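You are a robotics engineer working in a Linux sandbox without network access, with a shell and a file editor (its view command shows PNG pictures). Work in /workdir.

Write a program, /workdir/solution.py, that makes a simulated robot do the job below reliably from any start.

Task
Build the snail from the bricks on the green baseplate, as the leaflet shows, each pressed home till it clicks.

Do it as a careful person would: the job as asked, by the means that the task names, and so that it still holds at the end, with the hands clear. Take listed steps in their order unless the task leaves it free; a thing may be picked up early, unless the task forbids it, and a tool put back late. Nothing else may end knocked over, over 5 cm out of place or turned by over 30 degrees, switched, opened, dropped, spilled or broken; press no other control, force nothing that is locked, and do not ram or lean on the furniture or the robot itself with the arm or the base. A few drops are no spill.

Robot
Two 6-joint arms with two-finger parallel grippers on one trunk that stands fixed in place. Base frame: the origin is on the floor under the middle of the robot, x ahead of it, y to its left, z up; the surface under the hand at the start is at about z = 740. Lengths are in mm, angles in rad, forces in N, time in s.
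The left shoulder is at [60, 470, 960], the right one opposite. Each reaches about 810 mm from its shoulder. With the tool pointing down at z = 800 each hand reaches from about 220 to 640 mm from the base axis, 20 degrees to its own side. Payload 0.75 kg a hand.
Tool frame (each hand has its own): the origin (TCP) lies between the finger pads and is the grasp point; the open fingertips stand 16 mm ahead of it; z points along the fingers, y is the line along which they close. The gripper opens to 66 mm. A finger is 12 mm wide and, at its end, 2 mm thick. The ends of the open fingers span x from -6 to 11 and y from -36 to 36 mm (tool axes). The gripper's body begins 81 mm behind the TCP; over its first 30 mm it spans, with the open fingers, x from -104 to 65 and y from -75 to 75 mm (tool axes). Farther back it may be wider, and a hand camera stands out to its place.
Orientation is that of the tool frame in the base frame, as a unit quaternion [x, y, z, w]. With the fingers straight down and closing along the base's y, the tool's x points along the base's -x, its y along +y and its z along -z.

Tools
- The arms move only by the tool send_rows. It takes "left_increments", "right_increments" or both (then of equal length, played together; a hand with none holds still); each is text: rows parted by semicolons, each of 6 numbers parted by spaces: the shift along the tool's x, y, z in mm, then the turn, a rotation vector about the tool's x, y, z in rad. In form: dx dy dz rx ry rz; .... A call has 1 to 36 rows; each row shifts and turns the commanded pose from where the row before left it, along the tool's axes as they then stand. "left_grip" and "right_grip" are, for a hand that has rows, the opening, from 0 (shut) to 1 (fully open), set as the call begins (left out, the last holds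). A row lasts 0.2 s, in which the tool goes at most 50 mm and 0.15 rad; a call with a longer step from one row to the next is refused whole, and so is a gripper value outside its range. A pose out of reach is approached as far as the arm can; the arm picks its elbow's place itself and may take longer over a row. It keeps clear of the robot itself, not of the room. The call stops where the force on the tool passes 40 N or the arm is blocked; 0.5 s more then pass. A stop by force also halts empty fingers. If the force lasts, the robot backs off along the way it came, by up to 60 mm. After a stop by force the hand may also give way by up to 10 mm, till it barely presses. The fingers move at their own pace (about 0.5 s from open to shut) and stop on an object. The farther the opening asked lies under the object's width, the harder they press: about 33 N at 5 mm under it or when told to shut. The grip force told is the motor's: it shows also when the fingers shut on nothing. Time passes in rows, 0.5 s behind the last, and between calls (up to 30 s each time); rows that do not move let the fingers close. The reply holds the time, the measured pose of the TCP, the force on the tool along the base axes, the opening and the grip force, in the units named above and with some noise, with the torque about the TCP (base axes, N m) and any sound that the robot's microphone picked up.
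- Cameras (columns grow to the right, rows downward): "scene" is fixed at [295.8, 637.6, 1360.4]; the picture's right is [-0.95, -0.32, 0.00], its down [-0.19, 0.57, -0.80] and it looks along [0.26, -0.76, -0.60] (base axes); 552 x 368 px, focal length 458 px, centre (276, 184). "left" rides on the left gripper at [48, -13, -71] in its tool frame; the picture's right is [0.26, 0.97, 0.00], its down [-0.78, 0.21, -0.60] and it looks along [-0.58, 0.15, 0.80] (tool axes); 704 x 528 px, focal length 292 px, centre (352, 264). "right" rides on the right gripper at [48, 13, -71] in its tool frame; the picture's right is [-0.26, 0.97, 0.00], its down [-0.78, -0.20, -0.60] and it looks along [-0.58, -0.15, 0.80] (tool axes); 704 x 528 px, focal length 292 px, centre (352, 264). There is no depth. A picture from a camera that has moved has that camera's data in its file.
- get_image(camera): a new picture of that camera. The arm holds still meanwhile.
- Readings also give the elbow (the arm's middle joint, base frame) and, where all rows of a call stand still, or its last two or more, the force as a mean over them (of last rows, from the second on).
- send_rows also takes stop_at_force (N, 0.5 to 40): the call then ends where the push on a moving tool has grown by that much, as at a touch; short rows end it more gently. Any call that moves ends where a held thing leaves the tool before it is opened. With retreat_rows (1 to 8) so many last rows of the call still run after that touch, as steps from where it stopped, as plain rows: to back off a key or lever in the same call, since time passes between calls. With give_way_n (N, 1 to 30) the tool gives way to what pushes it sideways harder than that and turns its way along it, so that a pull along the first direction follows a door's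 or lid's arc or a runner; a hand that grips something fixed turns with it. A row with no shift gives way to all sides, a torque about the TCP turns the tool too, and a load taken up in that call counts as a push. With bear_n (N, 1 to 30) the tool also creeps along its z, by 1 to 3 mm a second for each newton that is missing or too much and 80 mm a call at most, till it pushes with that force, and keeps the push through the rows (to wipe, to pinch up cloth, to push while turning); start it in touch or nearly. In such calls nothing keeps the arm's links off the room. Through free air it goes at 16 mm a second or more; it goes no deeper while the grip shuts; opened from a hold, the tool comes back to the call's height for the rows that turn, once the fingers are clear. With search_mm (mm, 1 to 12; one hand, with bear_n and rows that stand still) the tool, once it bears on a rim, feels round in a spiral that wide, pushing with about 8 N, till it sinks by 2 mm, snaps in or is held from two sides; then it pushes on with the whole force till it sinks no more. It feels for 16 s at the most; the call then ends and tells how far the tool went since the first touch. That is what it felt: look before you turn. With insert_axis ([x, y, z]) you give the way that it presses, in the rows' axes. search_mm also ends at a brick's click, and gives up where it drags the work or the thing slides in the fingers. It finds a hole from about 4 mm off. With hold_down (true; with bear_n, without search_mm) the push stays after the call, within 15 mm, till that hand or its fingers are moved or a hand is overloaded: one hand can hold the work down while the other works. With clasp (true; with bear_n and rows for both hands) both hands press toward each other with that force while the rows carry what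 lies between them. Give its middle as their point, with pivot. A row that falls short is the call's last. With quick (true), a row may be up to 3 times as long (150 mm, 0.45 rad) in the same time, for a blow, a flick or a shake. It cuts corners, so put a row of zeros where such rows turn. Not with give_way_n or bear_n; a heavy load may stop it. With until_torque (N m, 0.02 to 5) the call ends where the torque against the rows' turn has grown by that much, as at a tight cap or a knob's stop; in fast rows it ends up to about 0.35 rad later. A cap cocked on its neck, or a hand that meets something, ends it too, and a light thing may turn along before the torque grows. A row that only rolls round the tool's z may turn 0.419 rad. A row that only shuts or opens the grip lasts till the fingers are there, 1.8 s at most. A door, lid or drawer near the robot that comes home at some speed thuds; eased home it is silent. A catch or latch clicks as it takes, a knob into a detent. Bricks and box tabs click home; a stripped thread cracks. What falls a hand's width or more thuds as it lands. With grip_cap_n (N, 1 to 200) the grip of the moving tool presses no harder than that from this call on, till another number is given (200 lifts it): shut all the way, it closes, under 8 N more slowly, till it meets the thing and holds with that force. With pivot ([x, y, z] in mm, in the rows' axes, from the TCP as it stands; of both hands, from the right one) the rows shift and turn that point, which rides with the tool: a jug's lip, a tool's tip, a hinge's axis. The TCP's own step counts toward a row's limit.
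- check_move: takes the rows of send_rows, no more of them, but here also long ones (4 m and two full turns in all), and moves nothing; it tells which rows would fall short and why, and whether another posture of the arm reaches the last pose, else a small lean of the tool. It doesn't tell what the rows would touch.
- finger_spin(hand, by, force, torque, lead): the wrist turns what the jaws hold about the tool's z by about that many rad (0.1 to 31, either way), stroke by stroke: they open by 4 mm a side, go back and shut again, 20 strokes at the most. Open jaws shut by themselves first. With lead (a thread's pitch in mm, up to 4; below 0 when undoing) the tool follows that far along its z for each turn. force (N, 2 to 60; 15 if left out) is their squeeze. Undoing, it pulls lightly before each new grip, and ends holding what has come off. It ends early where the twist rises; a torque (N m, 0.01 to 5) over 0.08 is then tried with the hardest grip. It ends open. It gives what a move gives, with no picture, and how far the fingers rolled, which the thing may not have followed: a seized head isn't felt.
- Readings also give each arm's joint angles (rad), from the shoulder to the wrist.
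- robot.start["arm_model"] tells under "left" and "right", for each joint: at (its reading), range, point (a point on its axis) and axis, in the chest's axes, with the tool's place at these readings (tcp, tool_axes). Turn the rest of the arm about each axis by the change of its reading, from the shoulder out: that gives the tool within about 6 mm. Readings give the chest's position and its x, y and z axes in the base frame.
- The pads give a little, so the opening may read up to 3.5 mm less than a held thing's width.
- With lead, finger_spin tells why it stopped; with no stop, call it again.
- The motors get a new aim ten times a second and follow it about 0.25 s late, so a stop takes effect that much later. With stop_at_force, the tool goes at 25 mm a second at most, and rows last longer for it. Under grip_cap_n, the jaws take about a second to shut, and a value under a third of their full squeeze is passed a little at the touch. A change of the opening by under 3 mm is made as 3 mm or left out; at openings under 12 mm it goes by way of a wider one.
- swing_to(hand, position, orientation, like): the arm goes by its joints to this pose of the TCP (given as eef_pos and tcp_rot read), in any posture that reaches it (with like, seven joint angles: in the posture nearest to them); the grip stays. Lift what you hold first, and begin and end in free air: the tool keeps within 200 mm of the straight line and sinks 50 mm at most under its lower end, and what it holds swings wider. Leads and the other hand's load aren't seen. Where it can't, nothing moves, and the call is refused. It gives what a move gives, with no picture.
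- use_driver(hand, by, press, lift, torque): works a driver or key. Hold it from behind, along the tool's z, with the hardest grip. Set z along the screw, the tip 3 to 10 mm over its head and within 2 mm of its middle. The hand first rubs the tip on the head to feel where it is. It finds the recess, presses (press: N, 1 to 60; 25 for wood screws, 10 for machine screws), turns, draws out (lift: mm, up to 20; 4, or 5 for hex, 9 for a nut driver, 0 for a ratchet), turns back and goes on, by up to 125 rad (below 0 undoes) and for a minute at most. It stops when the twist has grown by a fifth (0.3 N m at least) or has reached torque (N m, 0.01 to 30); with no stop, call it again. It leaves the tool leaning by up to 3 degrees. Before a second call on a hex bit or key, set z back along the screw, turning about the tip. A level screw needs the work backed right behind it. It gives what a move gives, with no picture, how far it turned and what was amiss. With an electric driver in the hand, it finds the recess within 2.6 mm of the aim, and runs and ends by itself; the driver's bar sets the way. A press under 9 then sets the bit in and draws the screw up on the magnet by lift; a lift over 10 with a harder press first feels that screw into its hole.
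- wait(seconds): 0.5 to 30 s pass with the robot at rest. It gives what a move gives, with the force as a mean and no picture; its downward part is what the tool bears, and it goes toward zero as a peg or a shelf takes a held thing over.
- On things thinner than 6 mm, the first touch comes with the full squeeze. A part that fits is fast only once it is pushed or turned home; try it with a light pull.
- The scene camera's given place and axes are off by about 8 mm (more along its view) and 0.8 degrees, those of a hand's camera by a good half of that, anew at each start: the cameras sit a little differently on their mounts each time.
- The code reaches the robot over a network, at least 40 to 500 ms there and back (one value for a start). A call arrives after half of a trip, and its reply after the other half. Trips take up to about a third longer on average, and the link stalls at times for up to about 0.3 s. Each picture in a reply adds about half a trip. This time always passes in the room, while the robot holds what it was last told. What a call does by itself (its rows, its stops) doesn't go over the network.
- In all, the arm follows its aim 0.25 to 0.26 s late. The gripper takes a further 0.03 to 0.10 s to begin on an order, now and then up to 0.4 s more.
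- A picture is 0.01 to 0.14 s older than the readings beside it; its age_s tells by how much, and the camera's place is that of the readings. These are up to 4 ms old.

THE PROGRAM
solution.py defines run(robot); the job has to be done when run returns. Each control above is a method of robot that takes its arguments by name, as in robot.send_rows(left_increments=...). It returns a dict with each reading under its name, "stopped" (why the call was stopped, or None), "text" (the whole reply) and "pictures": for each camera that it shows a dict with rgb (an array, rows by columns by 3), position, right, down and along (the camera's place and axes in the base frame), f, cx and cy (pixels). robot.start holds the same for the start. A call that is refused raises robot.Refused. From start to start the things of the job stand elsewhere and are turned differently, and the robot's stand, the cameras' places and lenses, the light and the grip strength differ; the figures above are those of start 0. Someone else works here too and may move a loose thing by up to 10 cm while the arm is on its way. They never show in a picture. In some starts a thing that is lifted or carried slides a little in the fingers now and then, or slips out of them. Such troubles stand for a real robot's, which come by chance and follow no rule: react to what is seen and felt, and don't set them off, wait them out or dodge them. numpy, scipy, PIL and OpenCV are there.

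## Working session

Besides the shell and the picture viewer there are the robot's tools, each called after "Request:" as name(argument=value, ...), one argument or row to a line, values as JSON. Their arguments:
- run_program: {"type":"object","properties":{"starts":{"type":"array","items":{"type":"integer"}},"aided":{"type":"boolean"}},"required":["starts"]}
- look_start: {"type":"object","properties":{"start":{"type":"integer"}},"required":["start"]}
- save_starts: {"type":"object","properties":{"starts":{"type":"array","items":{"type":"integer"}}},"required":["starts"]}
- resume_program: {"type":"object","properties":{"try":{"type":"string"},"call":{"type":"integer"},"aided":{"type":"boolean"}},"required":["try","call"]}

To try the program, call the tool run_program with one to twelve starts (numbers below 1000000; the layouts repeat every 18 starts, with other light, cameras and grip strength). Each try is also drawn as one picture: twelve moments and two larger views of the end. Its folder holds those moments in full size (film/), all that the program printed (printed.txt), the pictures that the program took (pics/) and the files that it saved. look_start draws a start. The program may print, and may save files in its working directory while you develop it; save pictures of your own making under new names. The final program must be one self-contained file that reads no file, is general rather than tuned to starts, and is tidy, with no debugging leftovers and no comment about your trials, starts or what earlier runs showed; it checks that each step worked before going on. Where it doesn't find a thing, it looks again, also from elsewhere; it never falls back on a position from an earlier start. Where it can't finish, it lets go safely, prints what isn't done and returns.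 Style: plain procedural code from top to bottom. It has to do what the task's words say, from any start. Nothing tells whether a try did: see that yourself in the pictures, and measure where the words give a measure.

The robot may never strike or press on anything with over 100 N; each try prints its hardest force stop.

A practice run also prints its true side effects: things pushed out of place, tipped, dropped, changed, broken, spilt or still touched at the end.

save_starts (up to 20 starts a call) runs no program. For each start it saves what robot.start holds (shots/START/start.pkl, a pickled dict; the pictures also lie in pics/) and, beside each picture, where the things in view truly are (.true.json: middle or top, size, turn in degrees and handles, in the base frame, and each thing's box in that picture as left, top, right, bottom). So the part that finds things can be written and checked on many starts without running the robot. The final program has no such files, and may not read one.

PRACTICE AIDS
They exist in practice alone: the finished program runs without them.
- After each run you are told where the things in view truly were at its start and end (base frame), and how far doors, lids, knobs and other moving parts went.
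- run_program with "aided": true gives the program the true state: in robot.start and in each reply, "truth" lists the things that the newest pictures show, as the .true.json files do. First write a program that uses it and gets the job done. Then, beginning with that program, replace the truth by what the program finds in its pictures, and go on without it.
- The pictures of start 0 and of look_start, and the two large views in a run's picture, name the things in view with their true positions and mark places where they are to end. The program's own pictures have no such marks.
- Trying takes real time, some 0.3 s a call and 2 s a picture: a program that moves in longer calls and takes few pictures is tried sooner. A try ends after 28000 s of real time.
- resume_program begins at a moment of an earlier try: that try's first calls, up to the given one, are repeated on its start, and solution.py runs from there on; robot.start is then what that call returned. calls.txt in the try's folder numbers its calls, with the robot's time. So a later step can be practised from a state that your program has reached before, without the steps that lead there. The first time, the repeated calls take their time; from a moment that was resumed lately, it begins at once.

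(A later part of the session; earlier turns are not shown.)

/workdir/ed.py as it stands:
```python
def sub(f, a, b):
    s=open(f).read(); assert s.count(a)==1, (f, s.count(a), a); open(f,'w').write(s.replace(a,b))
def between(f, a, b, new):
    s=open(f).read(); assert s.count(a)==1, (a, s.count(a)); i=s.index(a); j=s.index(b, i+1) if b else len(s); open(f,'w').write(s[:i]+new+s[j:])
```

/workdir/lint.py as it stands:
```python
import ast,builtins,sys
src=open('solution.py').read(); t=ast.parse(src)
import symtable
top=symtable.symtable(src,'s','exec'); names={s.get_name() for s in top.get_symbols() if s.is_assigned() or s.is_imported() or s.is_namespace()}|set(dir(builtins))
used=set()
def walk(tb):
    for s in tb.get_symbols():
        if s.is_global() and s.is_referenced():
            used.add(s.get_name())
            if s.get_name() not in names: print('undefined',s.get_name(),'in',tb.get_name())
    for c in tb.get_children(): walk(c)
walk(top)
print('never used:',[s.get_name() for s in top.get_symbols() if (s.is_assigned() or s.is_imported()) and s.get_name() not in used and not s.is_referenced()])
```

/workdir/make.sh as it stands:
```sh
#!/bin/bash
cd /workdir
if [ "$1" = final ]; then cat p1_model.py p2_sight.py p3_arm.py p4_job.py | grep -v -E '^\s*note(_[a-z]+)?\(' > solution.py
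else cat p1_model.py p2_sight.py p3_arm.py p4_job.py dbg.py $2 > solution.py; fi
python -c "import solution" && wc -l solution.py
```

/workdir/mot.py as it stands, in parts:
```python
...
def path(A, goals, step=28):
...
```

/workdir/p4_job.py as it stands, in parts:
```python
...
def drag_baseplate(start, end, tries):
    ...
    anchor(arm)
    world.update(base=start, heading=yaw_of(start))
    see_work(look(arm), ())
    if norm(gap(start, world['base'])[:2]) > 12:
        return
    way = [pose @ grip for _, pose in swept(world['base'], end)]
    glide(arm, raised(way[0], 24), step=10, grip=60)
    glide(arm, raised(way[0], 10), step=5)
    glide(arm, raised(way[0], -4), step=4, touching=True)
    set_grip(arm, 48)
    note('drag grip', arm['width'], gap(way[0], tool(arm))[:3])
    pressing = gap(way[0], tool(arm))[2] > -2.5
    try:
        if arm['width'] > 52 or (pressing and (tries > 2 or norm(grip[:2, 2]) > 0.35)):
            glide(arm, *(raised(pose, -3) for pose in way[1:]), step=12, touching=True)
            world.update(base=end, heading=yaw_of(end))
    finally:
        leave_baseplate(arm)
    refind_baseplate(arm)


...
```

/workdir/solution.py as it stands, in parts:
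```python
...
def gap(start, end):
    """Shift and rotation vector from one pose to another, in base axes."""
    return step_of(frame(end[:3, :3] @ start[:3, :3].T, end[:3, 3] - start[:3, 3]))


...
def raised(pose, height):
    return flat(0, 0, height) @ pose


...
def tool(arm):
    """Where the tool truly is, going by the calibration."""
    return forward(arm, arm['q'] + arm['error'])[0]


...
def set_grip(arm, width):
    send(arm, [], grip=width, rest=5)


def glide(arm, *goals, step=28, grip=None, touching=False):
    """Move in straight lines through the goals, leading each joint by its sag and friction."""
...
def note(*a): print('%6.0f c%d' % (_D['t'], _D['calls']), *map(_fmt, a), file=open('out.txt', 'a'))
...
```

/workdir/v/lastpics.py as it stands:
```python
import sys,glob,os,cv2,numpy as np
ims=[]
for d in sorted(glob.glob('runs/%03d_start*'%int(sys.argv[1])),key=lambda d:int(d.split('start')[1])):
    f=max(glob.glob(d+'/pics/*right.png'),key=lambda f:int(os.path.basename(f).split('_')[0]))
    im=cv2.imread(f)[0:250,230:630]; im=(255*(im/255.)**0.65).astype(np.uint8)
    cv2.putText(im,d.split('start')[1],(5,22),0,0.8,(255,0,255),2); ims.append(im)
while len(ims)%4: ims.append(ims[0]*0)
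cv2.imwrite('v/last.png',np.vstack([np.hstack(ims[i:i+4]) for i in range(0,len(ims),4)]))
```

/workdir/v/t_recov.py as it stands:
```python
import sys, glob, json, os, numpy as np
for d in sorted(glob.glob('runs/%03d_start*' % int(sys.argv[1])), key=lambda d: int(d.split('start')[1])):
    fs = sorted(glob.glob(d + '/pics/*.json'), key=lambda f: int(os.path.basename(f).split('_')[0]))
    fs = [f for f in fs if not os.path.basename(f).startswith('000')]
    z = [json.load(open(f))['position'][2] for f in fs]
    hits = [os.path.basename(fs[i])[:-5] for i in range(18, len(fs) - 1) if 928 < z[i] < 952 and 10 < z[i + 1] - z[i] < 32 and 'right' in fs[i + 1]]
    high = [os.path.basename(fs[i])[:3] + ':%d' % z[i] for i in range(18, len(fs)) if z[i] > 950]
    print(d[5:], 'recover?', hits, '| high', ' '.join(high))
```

Request:
run_program(
  starts=[115,117,21,66,51,93,102,104],
  aided=true,
)

```text
start 115: the program ran to its end; ended at 151 s after 69 calls; force stops 0; side effects: none; picture: runs/052_start115/film.png
truly, at the start (base frame, mm): green base plate middle [517.0, -205.0, 745.0], turned -109.0 degrees; yellow two-by-two sloped brick middle [611.0, -447.0, 752.0], turned 162.0 degrees; yellow two-by-four brick middle [465.0, 52.0, 752.0], turned -85.0 degrees; yellow two-by-four brick middle [427.0, -507.0, 752.0], turned -103.0 degrees; red two-by-three brick middle [439.0, -30.0, 752.0], turned -31.0 degrees; red two-by-three brick middle [329.0, -185.0, 752.0], turned -80.0 degrees; yellow two-by-two brick middle [428.0, 135.0, 752.0], turned 98.0 degrees; red two-by-two brick middle [532.0, 95.0, 752.0], turned -105.0 degrees; white two-by-two brick middle [372.0, -76.0, 752.0], turned 134.0 degrees; blue two-by-two brick middle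 [318.0, -20.0, 752.0], turned 80.0 degrees; yellow two-by-three brick middle [391.0, -316.0, 752.0], turned 61.0 degrees; red two-by-two sloped brick middle [362.0, 191.0, 752.0], turned 151.0 degrees; blue two-by-two brick middle [360.0, 127.0, 752.0], turned -164.0 degrees; blue two-by-two sloped brick middle [327.0, -267.0, 752.0], turned -30.0 degrees; blue two-by-two building plate middle [477.0, -402.0, 745.0], turned -78.0 degrees; yellow two-by-two building plate middle [547.0, -449.0, 745.0], turned -102.0 degrees
truly, at the end (base frame, mm): green base plate middle [454.0, -206.0, 745.0], turned -107.0 degrees; yellow two-by-two sloped brick middle [611.0, -447.0, 752.0], turned 162.0 degrees; yellow two-by-four brick middle [465.0, 52.0, 752.0], turned -85.0 degrees; yellow two-by-four brick middle [427.0, -507.0, 752.0], turned -103.0 degrees; red two-by-three brick middle [439.0, -30.0, 752.0], turned -31.0 degrees; red two-by-three brick middle [329.0, -185.0, 752.0], turned -80.0 degrees; yellow two-by-two brick middle [428.0, 135.0, 752.0], turned 98.0 degrees; red two-by-two brick middle [532.0, 95.0, 752.0], turned -105.0 degrees; white two-by-two brick middle [372.0, -76.0, 752.0], turned 134.0 degrees; blue two-by-two brick middle [318.0, -20.0, 752.0], turned 80.0 degrees; yellow two-by-three brick middle [392.0, -409.0, 752.0], turned 10.0 degrees; red two-by-two sloped brick middle [362.0, 191.0, 752.0], turned 151.0 degrees; blue two-by-two brick middle [360.0, 127.0, 752.0], turned -164.0 degrees; blue two-by-two sloped brick middle [327.0, -267.0, 752.0], turned -30.0 degrees; blue two-by-two building plate middle [477.0, -402.0, 745.0], turned -78.0 degrees; yellow two-by-two building plate middle [547.0, -449.0, 745.0], turned -102.0 degrees
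   122 c55 offset -4.00
   122 c55 drag plate [509.3 -200.4] 71.48 to [474.6 -248.6] 28.07 lean 0.00
   134 c62 drag grip 48.50 [2.2 1.3 1.3]
   142 c68 END base [446.5 -202.2 739.7 73.3]

start 117: the program ran to its end; ended at 102 s after 41 calls; force stops 0; side effects: none; picture: runs/052_start117/film.png
truly, at the start (base frame, mm): green base plate middle [547.0, -5.0, 745.0], turned 174.0 degrees; yellow two-by-two sloped brick middle [516.0, -487.0, 752.0], turned 162.0 degrees; yellow two-by-four brick middle [357.0, -118.0, 752.0], turned 44.0 degrees; yellow two-by-four brick middle [338.0, -420.0, 752.0], turned 99.0 degrees; red two-by-three brick middle [480.0, -104.0, 752.0], turned -49.0 degrees; red two-by-three brick middle [446.0, -289.0, 752.0], turned 175.0 degrees; yellow two-by-two brick middle [617.0, 98.0, 752.0], turned 167.0 degrees; red two-by-two brick middle [361.0, 81.0, 752.0], turned 54.0 degrees; white two-by-two brick middle [546.0, -191.0, 752.0], turned 83.0 degrees; blue two-by-two brick middle [451.0, 159.0, 752.0], turned -48.0 degrees; yellow two-by-three brick middle [487.0, -216.0, 752.0], turned -13.0 degrees; red two-by-two sloped brick middle [482.0, 94.0, 752.0], turned -81.0 degrees; blue two-by-two brick middle [336.0, -22.0, 752.0], turned 68.0 degrees; blue two-by-two sloped brick middle [615.0, -244.0, 752.0], turned -5.0 degrees; blue two-by-two building plate middle [463.0, -352.0, 745.0], turned 12.0 degrees; yellow two-by-two building plate middle [337.0, -245.0, 745.0], turned 126.0 degrees
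truly, at the end (base frame, mm): green base plate middle [547.0, -5.0, 745.0], turned 174.0 degrees; yellow two-by-two sloped brick middle [516.0, -487.0, 752.0], turned 162.0 degrees; yellow two-by-four brick middle [357.0, -118.0, 752.0], turned 44.0 degrees; yellow two-by-four brick middle [338.0, -420.0, 752.0], turned 99.0 degrees; red two-by-three brick middle [480.0, -104.0, 752.0], turned -49.0 degrees; red two-by-three brick middle [392.0, -235.0, 752.0], turned 172.0 degrees; yellow two-by-two brick middle [617.0, 98.0, 752.0], turned 167.0 degrees; red two-by-two brick middle [361.0, 81.0, 752.0], turned 54.0 degrees; white two-by-two brick middle [546.0, -191.0, 752.0], turned 83.0 degrees; blue two-by-two brick middle [451.0, 159.0, 752.0], turned -48.0 degrees; yellow two-by-three brick middle [487.0, -216.0, 752.0], turned -13.0 degrees; red two-by-two sloped brick middle [482.0, 94.0, 752.0], turned -81.0 degrees; blue two-by-two brick middle [336.0, -22.0, 752.0], turned 68.0 degrees; blue two-by-two sloped brick middle [615.0, -244.0, 752.0], turned -5.0 degrees; blue two-by-two building plate middle [463.0, -352.0, 745.0], turned 12.0 degrees; yellow two-by-two building plate middle [337.0, -245.0, 745.0], turned 126.0 degrees
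    95 c40 SETBACK the brick is not where it was
    95 c40 END base [546.7 -3.8 739.8 -6.2]

start 21: the program ran to its end; ended at 114 s after 41 calls; force stops 0; side effects: none; picture: runs/052_start21/film.png
truly, at the start (base frame, mm): green base plate middle [485.0, -11.0, 745.0], turned 171.0 degrees; yellow two-by-two sloped brick middle [363.0, -122.0, 752.0], turned -141.0 degrees; yellow two-by-four brick middle [487.0, 119.0, 752.0], turned 114.0 degrees; yellow two-by-four brick middle [379.0, -248.0, 752.0], turned 108.0 degrees; red two-by-three brick middle [627.0, 193.0, 752.0], turned -49.0 degrees; red two-by-three brick middle [293.0, -187.0, 752.0], turned 103.0 degrees; yellow two-by-two brick middle [419.0, 100.0, 752.0], turned -177.0 degrees; red two-by-two brick middle [424.0, -178.0, 752.0], turned 101.0 degrees; white two-by-two brick middle [417.0, -329.0, 752.0], turned -171.0 degrees; blue two-by-two brick middle [292.0, 180.0, 752.0], turned 125.0 degrees; yellow two-by-three brick middle [443.0, -111.0, 752.0], turned 4.0 degrees; red two-by-two sloped brick middle [319.0, 34.0, 752.0], turned -148.0 degrees; blue two-by-two brick middle [382.0, 236.0, 752.0], turned -178.0 degrees; blue two-by-two sloped brick middle [320.0, -398.0, 752.0], turned 2.0 degrees; blue two-by-two building plate middle [526.0, -120.0, 745.0], turned 151.0 degrees; yellow two-by-two building plate middle [476.0, -233.0, 745.0], turned 75.0 degrees
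truly, at the end (base frame, mm): green base plate middle [485.0, -11.0, 745.0], turned 171.0 degrees; yellow two-by-two sloped brick middle [363.0, -122.0, 752.0], turned -141.0 degrees; yellow two-by-four brick middle [487.0, 119.0, 752.0], turned 114.0 degrees; yellow two-by-four brick middle [379.0, -248.0, 752.0], turned 108.0 degrees; red two-by-three brick middle [627.0, 193.0, 752.0], turned -49.0 degrees; red two-by-three brick middle [293.0, -187.0, 752.0], turned 103.0 degrees; yellow two-by-two brick middle [419.0, 100.0, 752.0], turned -177.0 degrees; red two-by-two brick middle [424.0, -178.0, 752.0], turned 101.0 degrees; white two-by-two brick middle [417.0, -329.0, 752.0], turned -171.0 degrees; blue two-by-two brick middle [292.0, 180.0, 752.0], turned 125.0 degrees; yellow two-by-three brick middle [443.0, -111.0, 752.0], turned 4.0 degrees; red two-by-two sloped brick middle [319.0, 34.0, 752.0], turned -148.0 degrees; blue two-by-two brick middle [382.0, 236.0, 752.0], turned -178.0 degrees; blue two-by-two sloped brick middle [320.0, -398.0, 752.0], turned 2.0 degrees; blue two-by-two building plate middle [526.0, -120.0, 745.0], turned 151.0 degrees; yellow two-by-two building plate middle [476.0, -233.0, 745.0], turned 75.0 degrees
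   107 c40 SETBACK the brick is not where it was
   107 c40 END base [480.4 -5.0 740.0 -7.8]

start 66: the program ran to its end; ended at 284 s after 139 calls; force stops 0; side effects: none; picture: runs/052_start66/film.png
truly, at the start (base frame, mm): green base plate middle [482.0, 29.0, 745.0], turned 91.0 degrees; yellow two-by-two sloped brick middle [428.0, 185.0, 752.0], turned 6.0 degrees; yellow two-by-four brick middle [356.0, 19.0, 752.0], turned -152.0 degrees; yellow two-by-four brick middle [590.0, -310.0, 752.0], turned 12.0 degrees; red two-by-three brick middle [368.0, 331.0, 752.0], turned -58.0 degrees; red two-by-three brick middle [339.0, -113.0, 752.0], turned -131.0 degrees; yellow two-by-two brick middle [498.0, 229.0, 752.0], turned 150.0 degrees; red two-by-two brick middle [566.0, 51.0, 752.0], turned 7.0 degrees; white two-by-two brick middle [379.0, -228.0, 752.0], turned 81.0 degrees; blue two-by-two brick middle [434.0, 355.0, 752.0], turned -8.0 degrees; yellow two-by-three brick middle [456.0, -153.0, 752.0], turned 11.0 degrees; red two-by-two sloped brick middle [521.0, 164.0, 752.0], turned -55.0 degrees; blue two-by-two brick middle [549.0, 289.0, 752.0], turned 125.0 degrees; blue two-by-two sloped brick middle [598.0, -54.0, 752.0], turned -25.0 degrees; blue two-by-two building plate middle [451.0, -218.0, 745.0], turned 84.0 degrees; yellow two-by-two building plate middle [603.0, -123.0, 745.0], turned 129.0 degrees
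truly, at the end (base frame, mm): green base plate middle [464.0, -205.0, 745.0], turned 71.0 degrees; yellow two-by-two sloped brick middle [428.0, 185.0, 752.0], turned 6.0 degrees; yellow two-by-four brick middle [356.0, 19.0, 752.0], turned -152.0 degrees; yellow two-by-four brick middle [590.0, -310.0, 752.0], turned 12.0 degrees; red two-by-three brick middle [368.0, 331.0, 752.0], turned -58.0 degrees; red two-by-three brick middle [339.0, -113.0, 752.0], turned -131.0 degrees; yellow two-by-two brick middle [498.0, 229.0, 752.0], turned 150.0 degrees; red two-by-two brick middle [566.0, 51.0, 752.0], turned 7.0 degrees; white two-by-two brick middle [377.0, -358.0, 752.0], turned 19.0 degrees; blue two-by-two brick middle [434.0, 355.0, 752.0], turned -8.0 degrees; yellow two-by-three brick middle [577.0, -223.0, 752.0], turned 26.0 degrees; red two-by-two sloped brick middle [541.0, 184.0, 752.0], turned -30.0 degrees; blue two-by-two brick middle [549.0, 289.0, 752.0], turned 125.0 degrees; blue two-by-two sloped brick middle [598.0, -54.0, 752.0], turned -25.0 degrees; blue two-by-two building plate middle [523.0, -285.0, 745.0], turned 22.0 degrees; yellow two-by-two building plate middle [603.0, -123.0, 745.0], turned 129.0 degrees
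   182 c91 offset 3.00
   182 c91 drag plate [485.7 17.6] 89.75 to [458.0 -220.3] 55.00 lean 0.30
   195 c98 drag grip 48.30 [1.0 2.7 1.3]
   247 c124 offset 3.00
   247 c124 drag plate [487.5 27.0] 89.77 to [458.0 -220.3] 66.46 lean 0.43
   258 c131 drag grip 47.90 [3.2 1.3 0.6]
   276 c138 END base [461.8 -215.8 739.7 70.0]

start 51: the program ran to its end; ended at 368 s after 182 calls; force stops 0; side effects: none; picture: runs/052_start51/film.png
truly, at the start (base frame, mm): green base plate middle [436.0, -83.0, 745.0], turned 90.0 degrees; yellow two-by-two sloped brick middle [346.0, -165.0, 752.0], turned -102.0 degrees; yellow two-by-four brick middle [481.0, 66.0, 752.0], turned 167.0 degrees; yellow two-by-four brick middle [315.0, 15.0, 752.0], turned 1.0 degrees; red two-by-three brick middle [535.0, -60.0, 752.0], turned -80.0 degrees; red two-by-three brick middle [431.0, -372.0, 752.0], turned -49.0 degrees; yellow two-by-two brick middle [523.0, 209.0, 752.0], turned -50.0 degrees; red two-by-two brick middle [288.0, -194.0, 752.0], turned -47.0 degrees; white two-by-two brick middle [421.0, -231.0, 752.0], turned 158.0 degrees; blue two-by-two brick middle [458.0, 175.0, 752.0], turned -51.0 degrees; yellow two-by-three brick middle [390.0, -306.0, 752.0], turned -166.0 degrees; red two-by-two sloped brick middle [383.0, 152.0, 752.0], turned -145.0 degrees; blue two-by-two brick middle [406.0, 52.0, 752.0], turned -30.0 degrees; blue two-by-two sloped brick middle [508.0, -232.0, 752.0], turned -123.0 degrees; blue two-by-two building plate middle [554.0, -400.0, 745.0], turned 171.0 degrees; yellow two-by-two building plate middle [365.0, -233.0, 745.0], turned -95.0 degrees
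truly, at the end (base frame, mm): green base plate middle [425.0, -162.0, 745.0], turned 91.0 degrees; yellow two-by-two sloped brick middle [483.0, -299.0, 752.0], turned -158.0 degrees; yellow two-by-four brick middle [588.0, -301.0, 752.0], turned -76.0 degrees; yellow two-by-four brick middle [315.0, 15.0, 752.0], turned 1.0 degrees; red two-by-three brick middle [535.0, -60.0, 752.0], turned -80.0 degrees; red two-by-three brick middle [431.0, -372.0, 752.0], turned -49.0 degrees; yellow two-by-two brick middle [523.0, 209.0, 752.0], turned -50.0 degrees; red two-by-two brick middle [288.0, -194.0, 752.0], turned -47.0 degrees; white two-by-two brick middle [517.0, -345.0, 752.0], turned 105.0 degrees; blue two-by-two brick middle [458.0, 175.0, 752.0], turned -51.0 degrees; yellow two-by-three brick middle [390.0, -306.0, 752.0], turned -166.0 degrees; red two-by-two sloped brick middle [383.0, 152.0, 752.0], turned -145.0 degrees; blue two-by-two brick middle [496.0, -406.0, 752.0], turned -82.0 degrees; blue two-by-two sloped brick middle [508.0, -232.0, 752.0], turned -123.0 degrees; blue two-by-two building plate middle [554.0, -400.0, 745.0], turned 171.0 degrees; yellow two-by-two building plate middle [323.0, -320.0, 745.0], turned -61.0 degrees
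   187 c91 offset -6.00
   187 c91 drag plate [436.2 -80.4] 90.34 to [419.3 -167.3] 74.48 lean 0.00
   200 c98 drag grip 48.90 [1.6 1.3 3.2]
   208 c104 offset -6.00
   208 c104 drag plate [438.8 -72.4] 90.37 to [419.3 -167.3] 74.48 lean 0.00
   222 c111 drag grip 48.10 [2.0 1.5 2.6]
   310 c154 offset -6.00
   310 c154 drag plate [440.9 -71.0] 90.43 to [419.3 -167.3] 74.48 lean 0.00
   323 c161 drag grip 48.90 [2.5 0.9 1.4]
   332 c167 offset -6.00
   332 c167 drag plate [442.7 -65.0] 90.56 to [419.3 -167.3] 74.48 lean 0.00
   346 c174 drag grip 48.30 [0.5 2.8 1.4]
   359 c181 END base [425.1 -159.4 740.6 91.5]

start 93: the program ran to its end; ended at 122 s after 41 calls; force stops 0; side effects: none; picture: runs/052_start93/film.png
truly, at the start (base frame, mm): green base plate middle [485.0, -11.0, 745.0], turned 171.0 degrees; yellow two-by-two sloped brick middle [363.0, -122.0, 752.0], turned -141.0 degrees; yellow two-by-four brick middle [487.0, 119.0, 752.0], turned 114.0 degrees; yellow two-by-four brick middle [379.0, -248.0, 752.0], turned 108.0 degrees; red two-by-three brick middle [627.0, 193.0, 752.0], turned -49.0 degrees; red two-by-three brick middle [293.0, -187.0, 752.0], turned 103.0 degrees; yellow two-by-two brick middle [419.0, 100.0, 752.0], turned -177.0 degrees; red two-by-two brick middle [424.0, -178.0, 752.0], turned 101.0 degrees; white two-by-two brick middle [417.0, -329.0, 752.0], turned -171.0 degrees; blue two-by-two brick middle [292.0, 180.0, 752.0], turned 125.0 degrees; yellow two-by-three brick middle [443.0, -111.0, 752.0], turned 4.0 degrees; red two-by-two sloped brick middle [319.0, 34.0, 752.0], turned -148.0 degrees; blue two-by-two brick middle [382.0, 236.0, 752.0], turned -178.0 degrees; blue two-by-two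 sloped brick middle [320.0, -398.0, 752.0], turned 2.0 degrees; blue two-by-two building plate middle [526.0, -120.0, 745.0], turned 151.0 degrees; yellow two-by-two building plate middle [476.0, -233.0, 745.0], turned 75.0 degrees
truly, at the end (base frame, mm): green base plate middle [485.0, -11.0, 745.0], turned 171.0 degrees; yellow two-by-two sloped brick middle [363.0, -122.0, 752.0], turned -141.0 degrees; yellow two-by-four brick middle [487.0, 119.0, 752.0], turned 114.0 degrees; yellow two-by-four brick middle [359.0, -199.0, 752.0], turned 108.0 degrees; red two-by-three brick middle [627.0, 193.0, 752.0], turned -49.0 degrees; red two-by-three brick middle [293.0, -187.0, 752.0], turned 103.0 degrees; yellow two-by-two brick middle [419.0, 100.0, 752.0], turned -177.0 degrees; red two-by-two brick middle [424.0, -178.0, 752.0], turned 101.0 degrees; white two-by-two brick middle [417.0, -329.0, 752.0], turned -171.0 degrees; blue two-by-two brick middle [292.0, 180.0, 752.0], turned 125.0 degrees; yellow two-by-three brick middle [443.0, -111.0, 752.0], turned 4.0 degrees; red two-by-two sloped brick middle [319.0, 34.0, 752.0], turned -148.0 degrees; blue two-by-two brick middle [382.0, 236.0, 752.0], turned -178.0 degrees; blue two-by-two sloped brick middle [320.0, -398.0, 752.0], turned 2.0 degrees; blue two-by-two building plate middle [526.0, -120.0, 745.0], turned 151.0 degrees; yellow two-by-two building plate middle [476.0, -233.0, 745.0], turned 75.0 degrees
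   113 c40 SETBACK the brick is not where it was
   113 c40 END base [481.1 -4.7 740.0 -7.9]

start 102: the program ran to its end; ended at 328 s after 147 calls; force stops 0; side effects: none; picture: runs/052_start102/film.png
truly, at the start (base frame, mm): green base plate middle [482.0, 29.0, 745.0], turned 91.0 degrees; yellow two-by-two sloped brick middle [428.0, 185.0, 752.0], turned 6.0 degrees; yellow two-by-four brick middle [356.0, 19.0, 752.0], turned -152.0 degrees; yellow two-by-four brick middle [590.0, -310.0, 752.0], turned 12.0 degrees; red two-by-three brick middle [368.0, 331.0, 752.0], turned -58.0 degrees; red two-by-three brick middle [339.0, -113.0, 752.0], turned -131.0 degrees; yellow two-by-two brick middle [498.0, 229.0, 752.0], turned 150.0 degrees; red two-by-two brick middle [566.0, 51.0, 752.0], turned 7.0 degrees; white two-by-two brick middle [379.0, -228.0, 752.0], turned 81.0 degrees; blue two-by-two brick middle [434.0, 355.0, 752.0], turned -8.0 degrees; yellow two-by-three brick middle [456.0, -153.0, 752.0], turned 11.0 degrees; red two-by-two sloped brick middle [521.0, 164.0, 752.0], turned -55.0 degrees; blue two-by-two brick middle [549.0, 289.0, 752.0], turned 125.0 degrees; blue two-by-two sloped brick middle [598.0, -54.0, 752.0], turned -25.0 degrees; blue two-by-two building plate middle [451.0, -218.0, 745.0], turned 84.0 degrees; yellow two-by-two building plate middle [603.0, -123.0, 745.0], turned 129.0 degrees
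truly, at the end (base frame, mm): green base plate middle [447.0, -197.0, 745.0], turned 85.0 degrees; yellow two-by-four brick middle [356.0, 19.0, 752.0], turned -152.0 degrees; yellow two-by-four brick middle [590.0, -310.0, 752.0], turned 12.0 degrees; red two-by-three brick middle [368.0, 331.0, 752.0], turned -58.0 degrees; red two-by-three brick middle [339.0, -113.0, 752.0], turned -131.0 degrees; yellow two-by-two brick middle [498.0, 229.0, 752.0], turned 150.0 degrees; red two-by-two brick middle [566.0, 51.0, 752.0], turned 7.0 degrees; white two-by-two brick middle [378.0, -361.0, 752.0], turned 19.0 degrees; blue two-by-two brick middle [434.0, 355.0, 752.0], turned -8.0 degrees; yellow two-by-three brick middle [509.0, -348.0, 752.0], turned 16.0 degrees; red two-by-two sloped brick middle [521.0, 164.0, 752.0], turned -55.0 degrees; blue two-by-two brick middle [549.0, 289.0, 752.0], turned 125.0 degrees; blue two-by-two sloped brick middle [598.0, -54.0, 752.0], turned -25.0 degrees; blue two-by-two building plate middle [545.0, -247.0, 745.0], turned 25.0 degrees; yellow two-by-two building plate middle [603.0, -123.0, 745.0], turned 129.0 degrees; black round brick middle [580.0, 214.0, 752.0], turned 86.0 degrees
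   200 c91 offset -6.00
   200 c91 drag plate [486.3 19.2] 90.00 to [458.2 -220.3] 66.46 lean 0.30
   215 c98 drag grip 48.20 [1.1 1.5 1.1]
   226 c104 offset -6.00
   226 c104 drag plate [488.1 17.1] 90.10 to [458.2 -220.3] 66.46 lean 0.30
   242 c111 drag grip 47.80 [1.7 2.9 0.8]
   253 c117 offset -6.00
   253 c117 drag plate [490.6 18.1] 90.02 to [458.2 -220.3] 66.46 lean 0.30
   270 c124 drag grip 47.50 [0.8 -0.7 -2.1]
   281 c130 offset -6.00
   281 c130 drag plate [491.3 18.0] 89.92 to [458.2 -220.3] 66.46 lean 0.30
   297 c137 drag grip 48.50 [1.3 2.0 0.8]
   318 c146 END base [447.2 -206.2 738.6 83.9]

start 104: the program ran to its end; ended at 251 s after 116 calls; force stops 0; side effects: none; picture: runs/052_start104/film.png
truly, at the start (base frame, mm): green base plate middle [432.0, -71.0, 745.0], turned 91.0 degrees; yellow two-by-two sloped brick middle [306.0, 12.0, 752.0], turned -143.0 degrees; yellow two-by-four brick middle [426.0, 141.0, 752.0], turned -171.0 degrees; yellow two-by-four brick middle [364.0, -468.0, 752.0], turned 32.0 degrees; red two-by-three brick middle [289.0, -56.0, 752.0], turned -109.0 degrees; red two-by-three brick middle [409.0, -252.0, 752.0], turned -67.0 degrees; yellow two-by-two brick middle [515.0, -93.0, 752.0], turned 174.0 degrees; red two-by-two brick middle [447.0, 210.0, 752.0], turned 139.0 degrees; white two-by-two brick middle [386.0, 70.0, 752.0], turned 165.0 degrees; blue two-by-two brick middle [441.0, 67.0, 752.0], turned 18.0 degrees; yellow two-by-three brick middle [306.0, -333.0, 752.0], turned -25.0 degrees; red two-by-two sloped brick middle [361.0, 200.0, 752.0], turned 34.0 degrees; blue two-by-two brick middle [511.0, 107.0, 752.0], turned -145.0 degrees; blue two-by-two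 sloped brick middle [523.0, -153.0, 752.0], turned 49.0 degrees; blue two-by-two building plate middle [529.0, -320.0, 745.0], turned 134.0 degrees; yellow two-by-two building plate middle [322.0, -220.0, 745.0], turned 20.0 degrees
truly, at the end (base frame, mm): green base plate middle [436.0, -57.0, 745.0], turned 91.0 degrees; yellow two-by-two sloped brick middle [306.0, 12.0, 752.0], turned -143.0 degrees; yellow two-by-four brick middle [426.0, 141.0, 752.0], turned -171.0 degrees; yellow two-by-four brick middle [364.0, -468.0, 752.0], turned 32.0 degrees; red two-by-three brick middle [289.0, -56.0, 752.0], turned -109.0 degrees; red two-by-three brick middle [510.0, -253.0, 752.0], turned -64.0 degrees; yellow two-by-two brick middle [515.0, -93.0, 752.0], turned 174.0 degrees; red two-by-two brick middle [447.0, 210.0, 752.0], turned 139.0 degrees; white two-by-two brick middle [386.0, 70.0, 752.0], turned 165.0 degrees; blue two-by-two brick middle [472.0, 68.0, 752.0], turned 19.0 degrees; yellow two-by-three brick middle [306.0, -333.0, 752.0], turned -25.0 degrees; red two-by-two sloped brick middle [361.0, 200.0, 752.0], turned 34.0 degrees; blue two-by-two brick middle [511.0, 107.0, 752.0], turned -145.0 degrees; blue two-by-two sloped brick middle [523.0, -153.0, 752.0], turned 49.0 degrees; blue two-by-two building plate middle [529.0, -320.0, 745.0], turned 134.0 degrees; yellow two-by-two building plate middle [367.0, -376.0, 745.0], turned 16.0 degrees
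   161 c73 offset 3.00
   161 c73 drag plate [441.8 -77.8] 90.34 to [415.5 -210.9] 70.47 lean 0.00
   174 c80 drag grip 48.60 [1.2 0.9 2.7]
   183 c86 offset 3.00
   183 c86 drag plate [443.0 -75.5] 90.36 to [415.5 -210.9] 70.47 lean 0.00
   198 c93 drag grip 48.60 [0.4 2.7 2.5]
   207 c99 offset 3.00
   207 c99 drag plate [443.9 -69.8] 90.27 to [415.5 -210.9] 70.47 lean 0.00
   222 c106 drag grip 48.80 [0.8 0.9 3.0]
   242 c115 SETBACK the brick is not where it was
   242 c115 END base [446.2 -63.5 741.3 90.3]
```

```bash
cd /workdir && cat > v/e23.py <<'EOF'
import sys; sys.path.insert(0, '/workdir')
from ed import sub
sub('p4_job.py', '''    glide(arm, raised(way[0], -4), step=4, touching=True)
    set_grip(arm, 48)
    note('drag grip', arm['width'], gap(way[0], tool(arm))[:3])
    pressing = gap(way[0], tool(arm))[2] > -2.5
    try:
''', '''    try:
        glide(arm, raised(way[0], -4), step=4, touching=True)
        set_grip(arm, 48)
        note('drag grip', arm['width'], gap(way[0], tool(arm))[:3])
        pressing = gap(way[0], tool(arm))[2] > -2.5
''')
EOF
python v/e23.py; ./make.sh final; python lint.py; awk 'length>100' solution.py | wc -l; grep -c "note" solution.py; grep -A52 "^def leave_baseplate" solution.py; cp solution.py old/final_053.py; mkdir -p old/r053 && cp p[1-4]_*.py old/r053/; md5sum solution.py; python v/lastpics.py 047; python -c "
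import cv2; im=cv2.imread('v/last.png'); cv2.imwrite('v/last.png', cv2.resize(im,None,fx=.8,fy=.8,interpolation=cv2.INTER_AREA))"; python v/t_recov.py 47 | cut -d'|' -f1 | grep -v "\[\]"
```

```text
2075 solution.py
never used: ['make_shape', 'run']
0
0
def leave_baseplate(arm):
    """Rise from the studs. Fingers that then cannot open have the baseplate caught on them."""
    low = tool(arm)
    if arm['width'] > 52:
        set_grip(arm, 60)
    swing_shoulder(arm, 5)
    glide(arm, within_reach(arm, raised(low, 16)), step=5)
    for easing in (3, 4, 6, 8):
        set_grip(arm, 66)
        if arm['width'] > 64:
            break
        set_grip(arm, arm['width'] - easing)
    glide(arm, within_reach(arm, raised(low, 42)), step=10)


def drag_baseplate(start, end, tries):
    """Take the baseplate by its studs and draw it along the table.

    Fingers that miss the studs try a little aside the next time. Where they keep missing them,
    or lean too much to get between them, they draw the baseplate by pressing on it.
    """
    arm = call_on('right')
    grip = baseplate_grip(arm, start, end) @ flat(0, (0, 1.5, -1.5)[tries % 3], 0)
    travel(arm, within_reach(arm, raised(start @ grip, 70)), grip=66)
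    anchor(arm)
    world.update(base=start, heading=yaw_of(start))
    see_work(look(arm), ())
    if norm(gap(start, world['base'])[:2]) > 12:
        return
    way = [pose @ grip for _, pose in swept(world['base'], end)]
    glide(arm, raised(way[0], 24), step=10, grip=60)
    glide(arm, raised(way[0], 10), step=5)
    try:
        glide(arm, raised(way[0], -4), step=4, touching=True)
        set_grip(arm, 48)
        pressing = gap(way[0], tool(arm))[2] > -2.5
        if arm['width'] > 52 or (pressing and (tries > 2 or norm(grip[:2, 2]) > 0.35)):
            glide(arm, *(raised(pose, -3) for pose in way[1:]), step=12, touching=True)
            world.update(base=end, heading=yaw_of(end))
    finally:
        leave_baseplate(arm)
    refind_baseplate(arm)


def clear_way(way, margin):
    """Carry off one of the bricks in the baseplate's way. Returns False if there is none to."""
    for brick in in_the_way(way, margin):
        spots = free_spots(brick['shape'], obstacles(apart_from=brick) + way + crept(way[-1][1]))
        handy = (reach_of('right', spots) < 575) & (reach_of('left', spots) > 700)
        if shift_brick(brick, spots[handy]) or shift_brick(brick, spots):
            return True
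    return False

fe36a9af3b4e76d9a877e3d4a4e5c826  solution.py
047_start115 recover? ['104_right', '118_right', '132_right', '145_right', '159_right', '172_right', '185_right', '199_right', '212_right', '225_right', '238_right', '251_right'] 
047_start116 recover? ['082_right', '833_right'] 
047_start121 recover? ['109_right', '940_right'] 
047_start123 recover? ['064_right'] 
```

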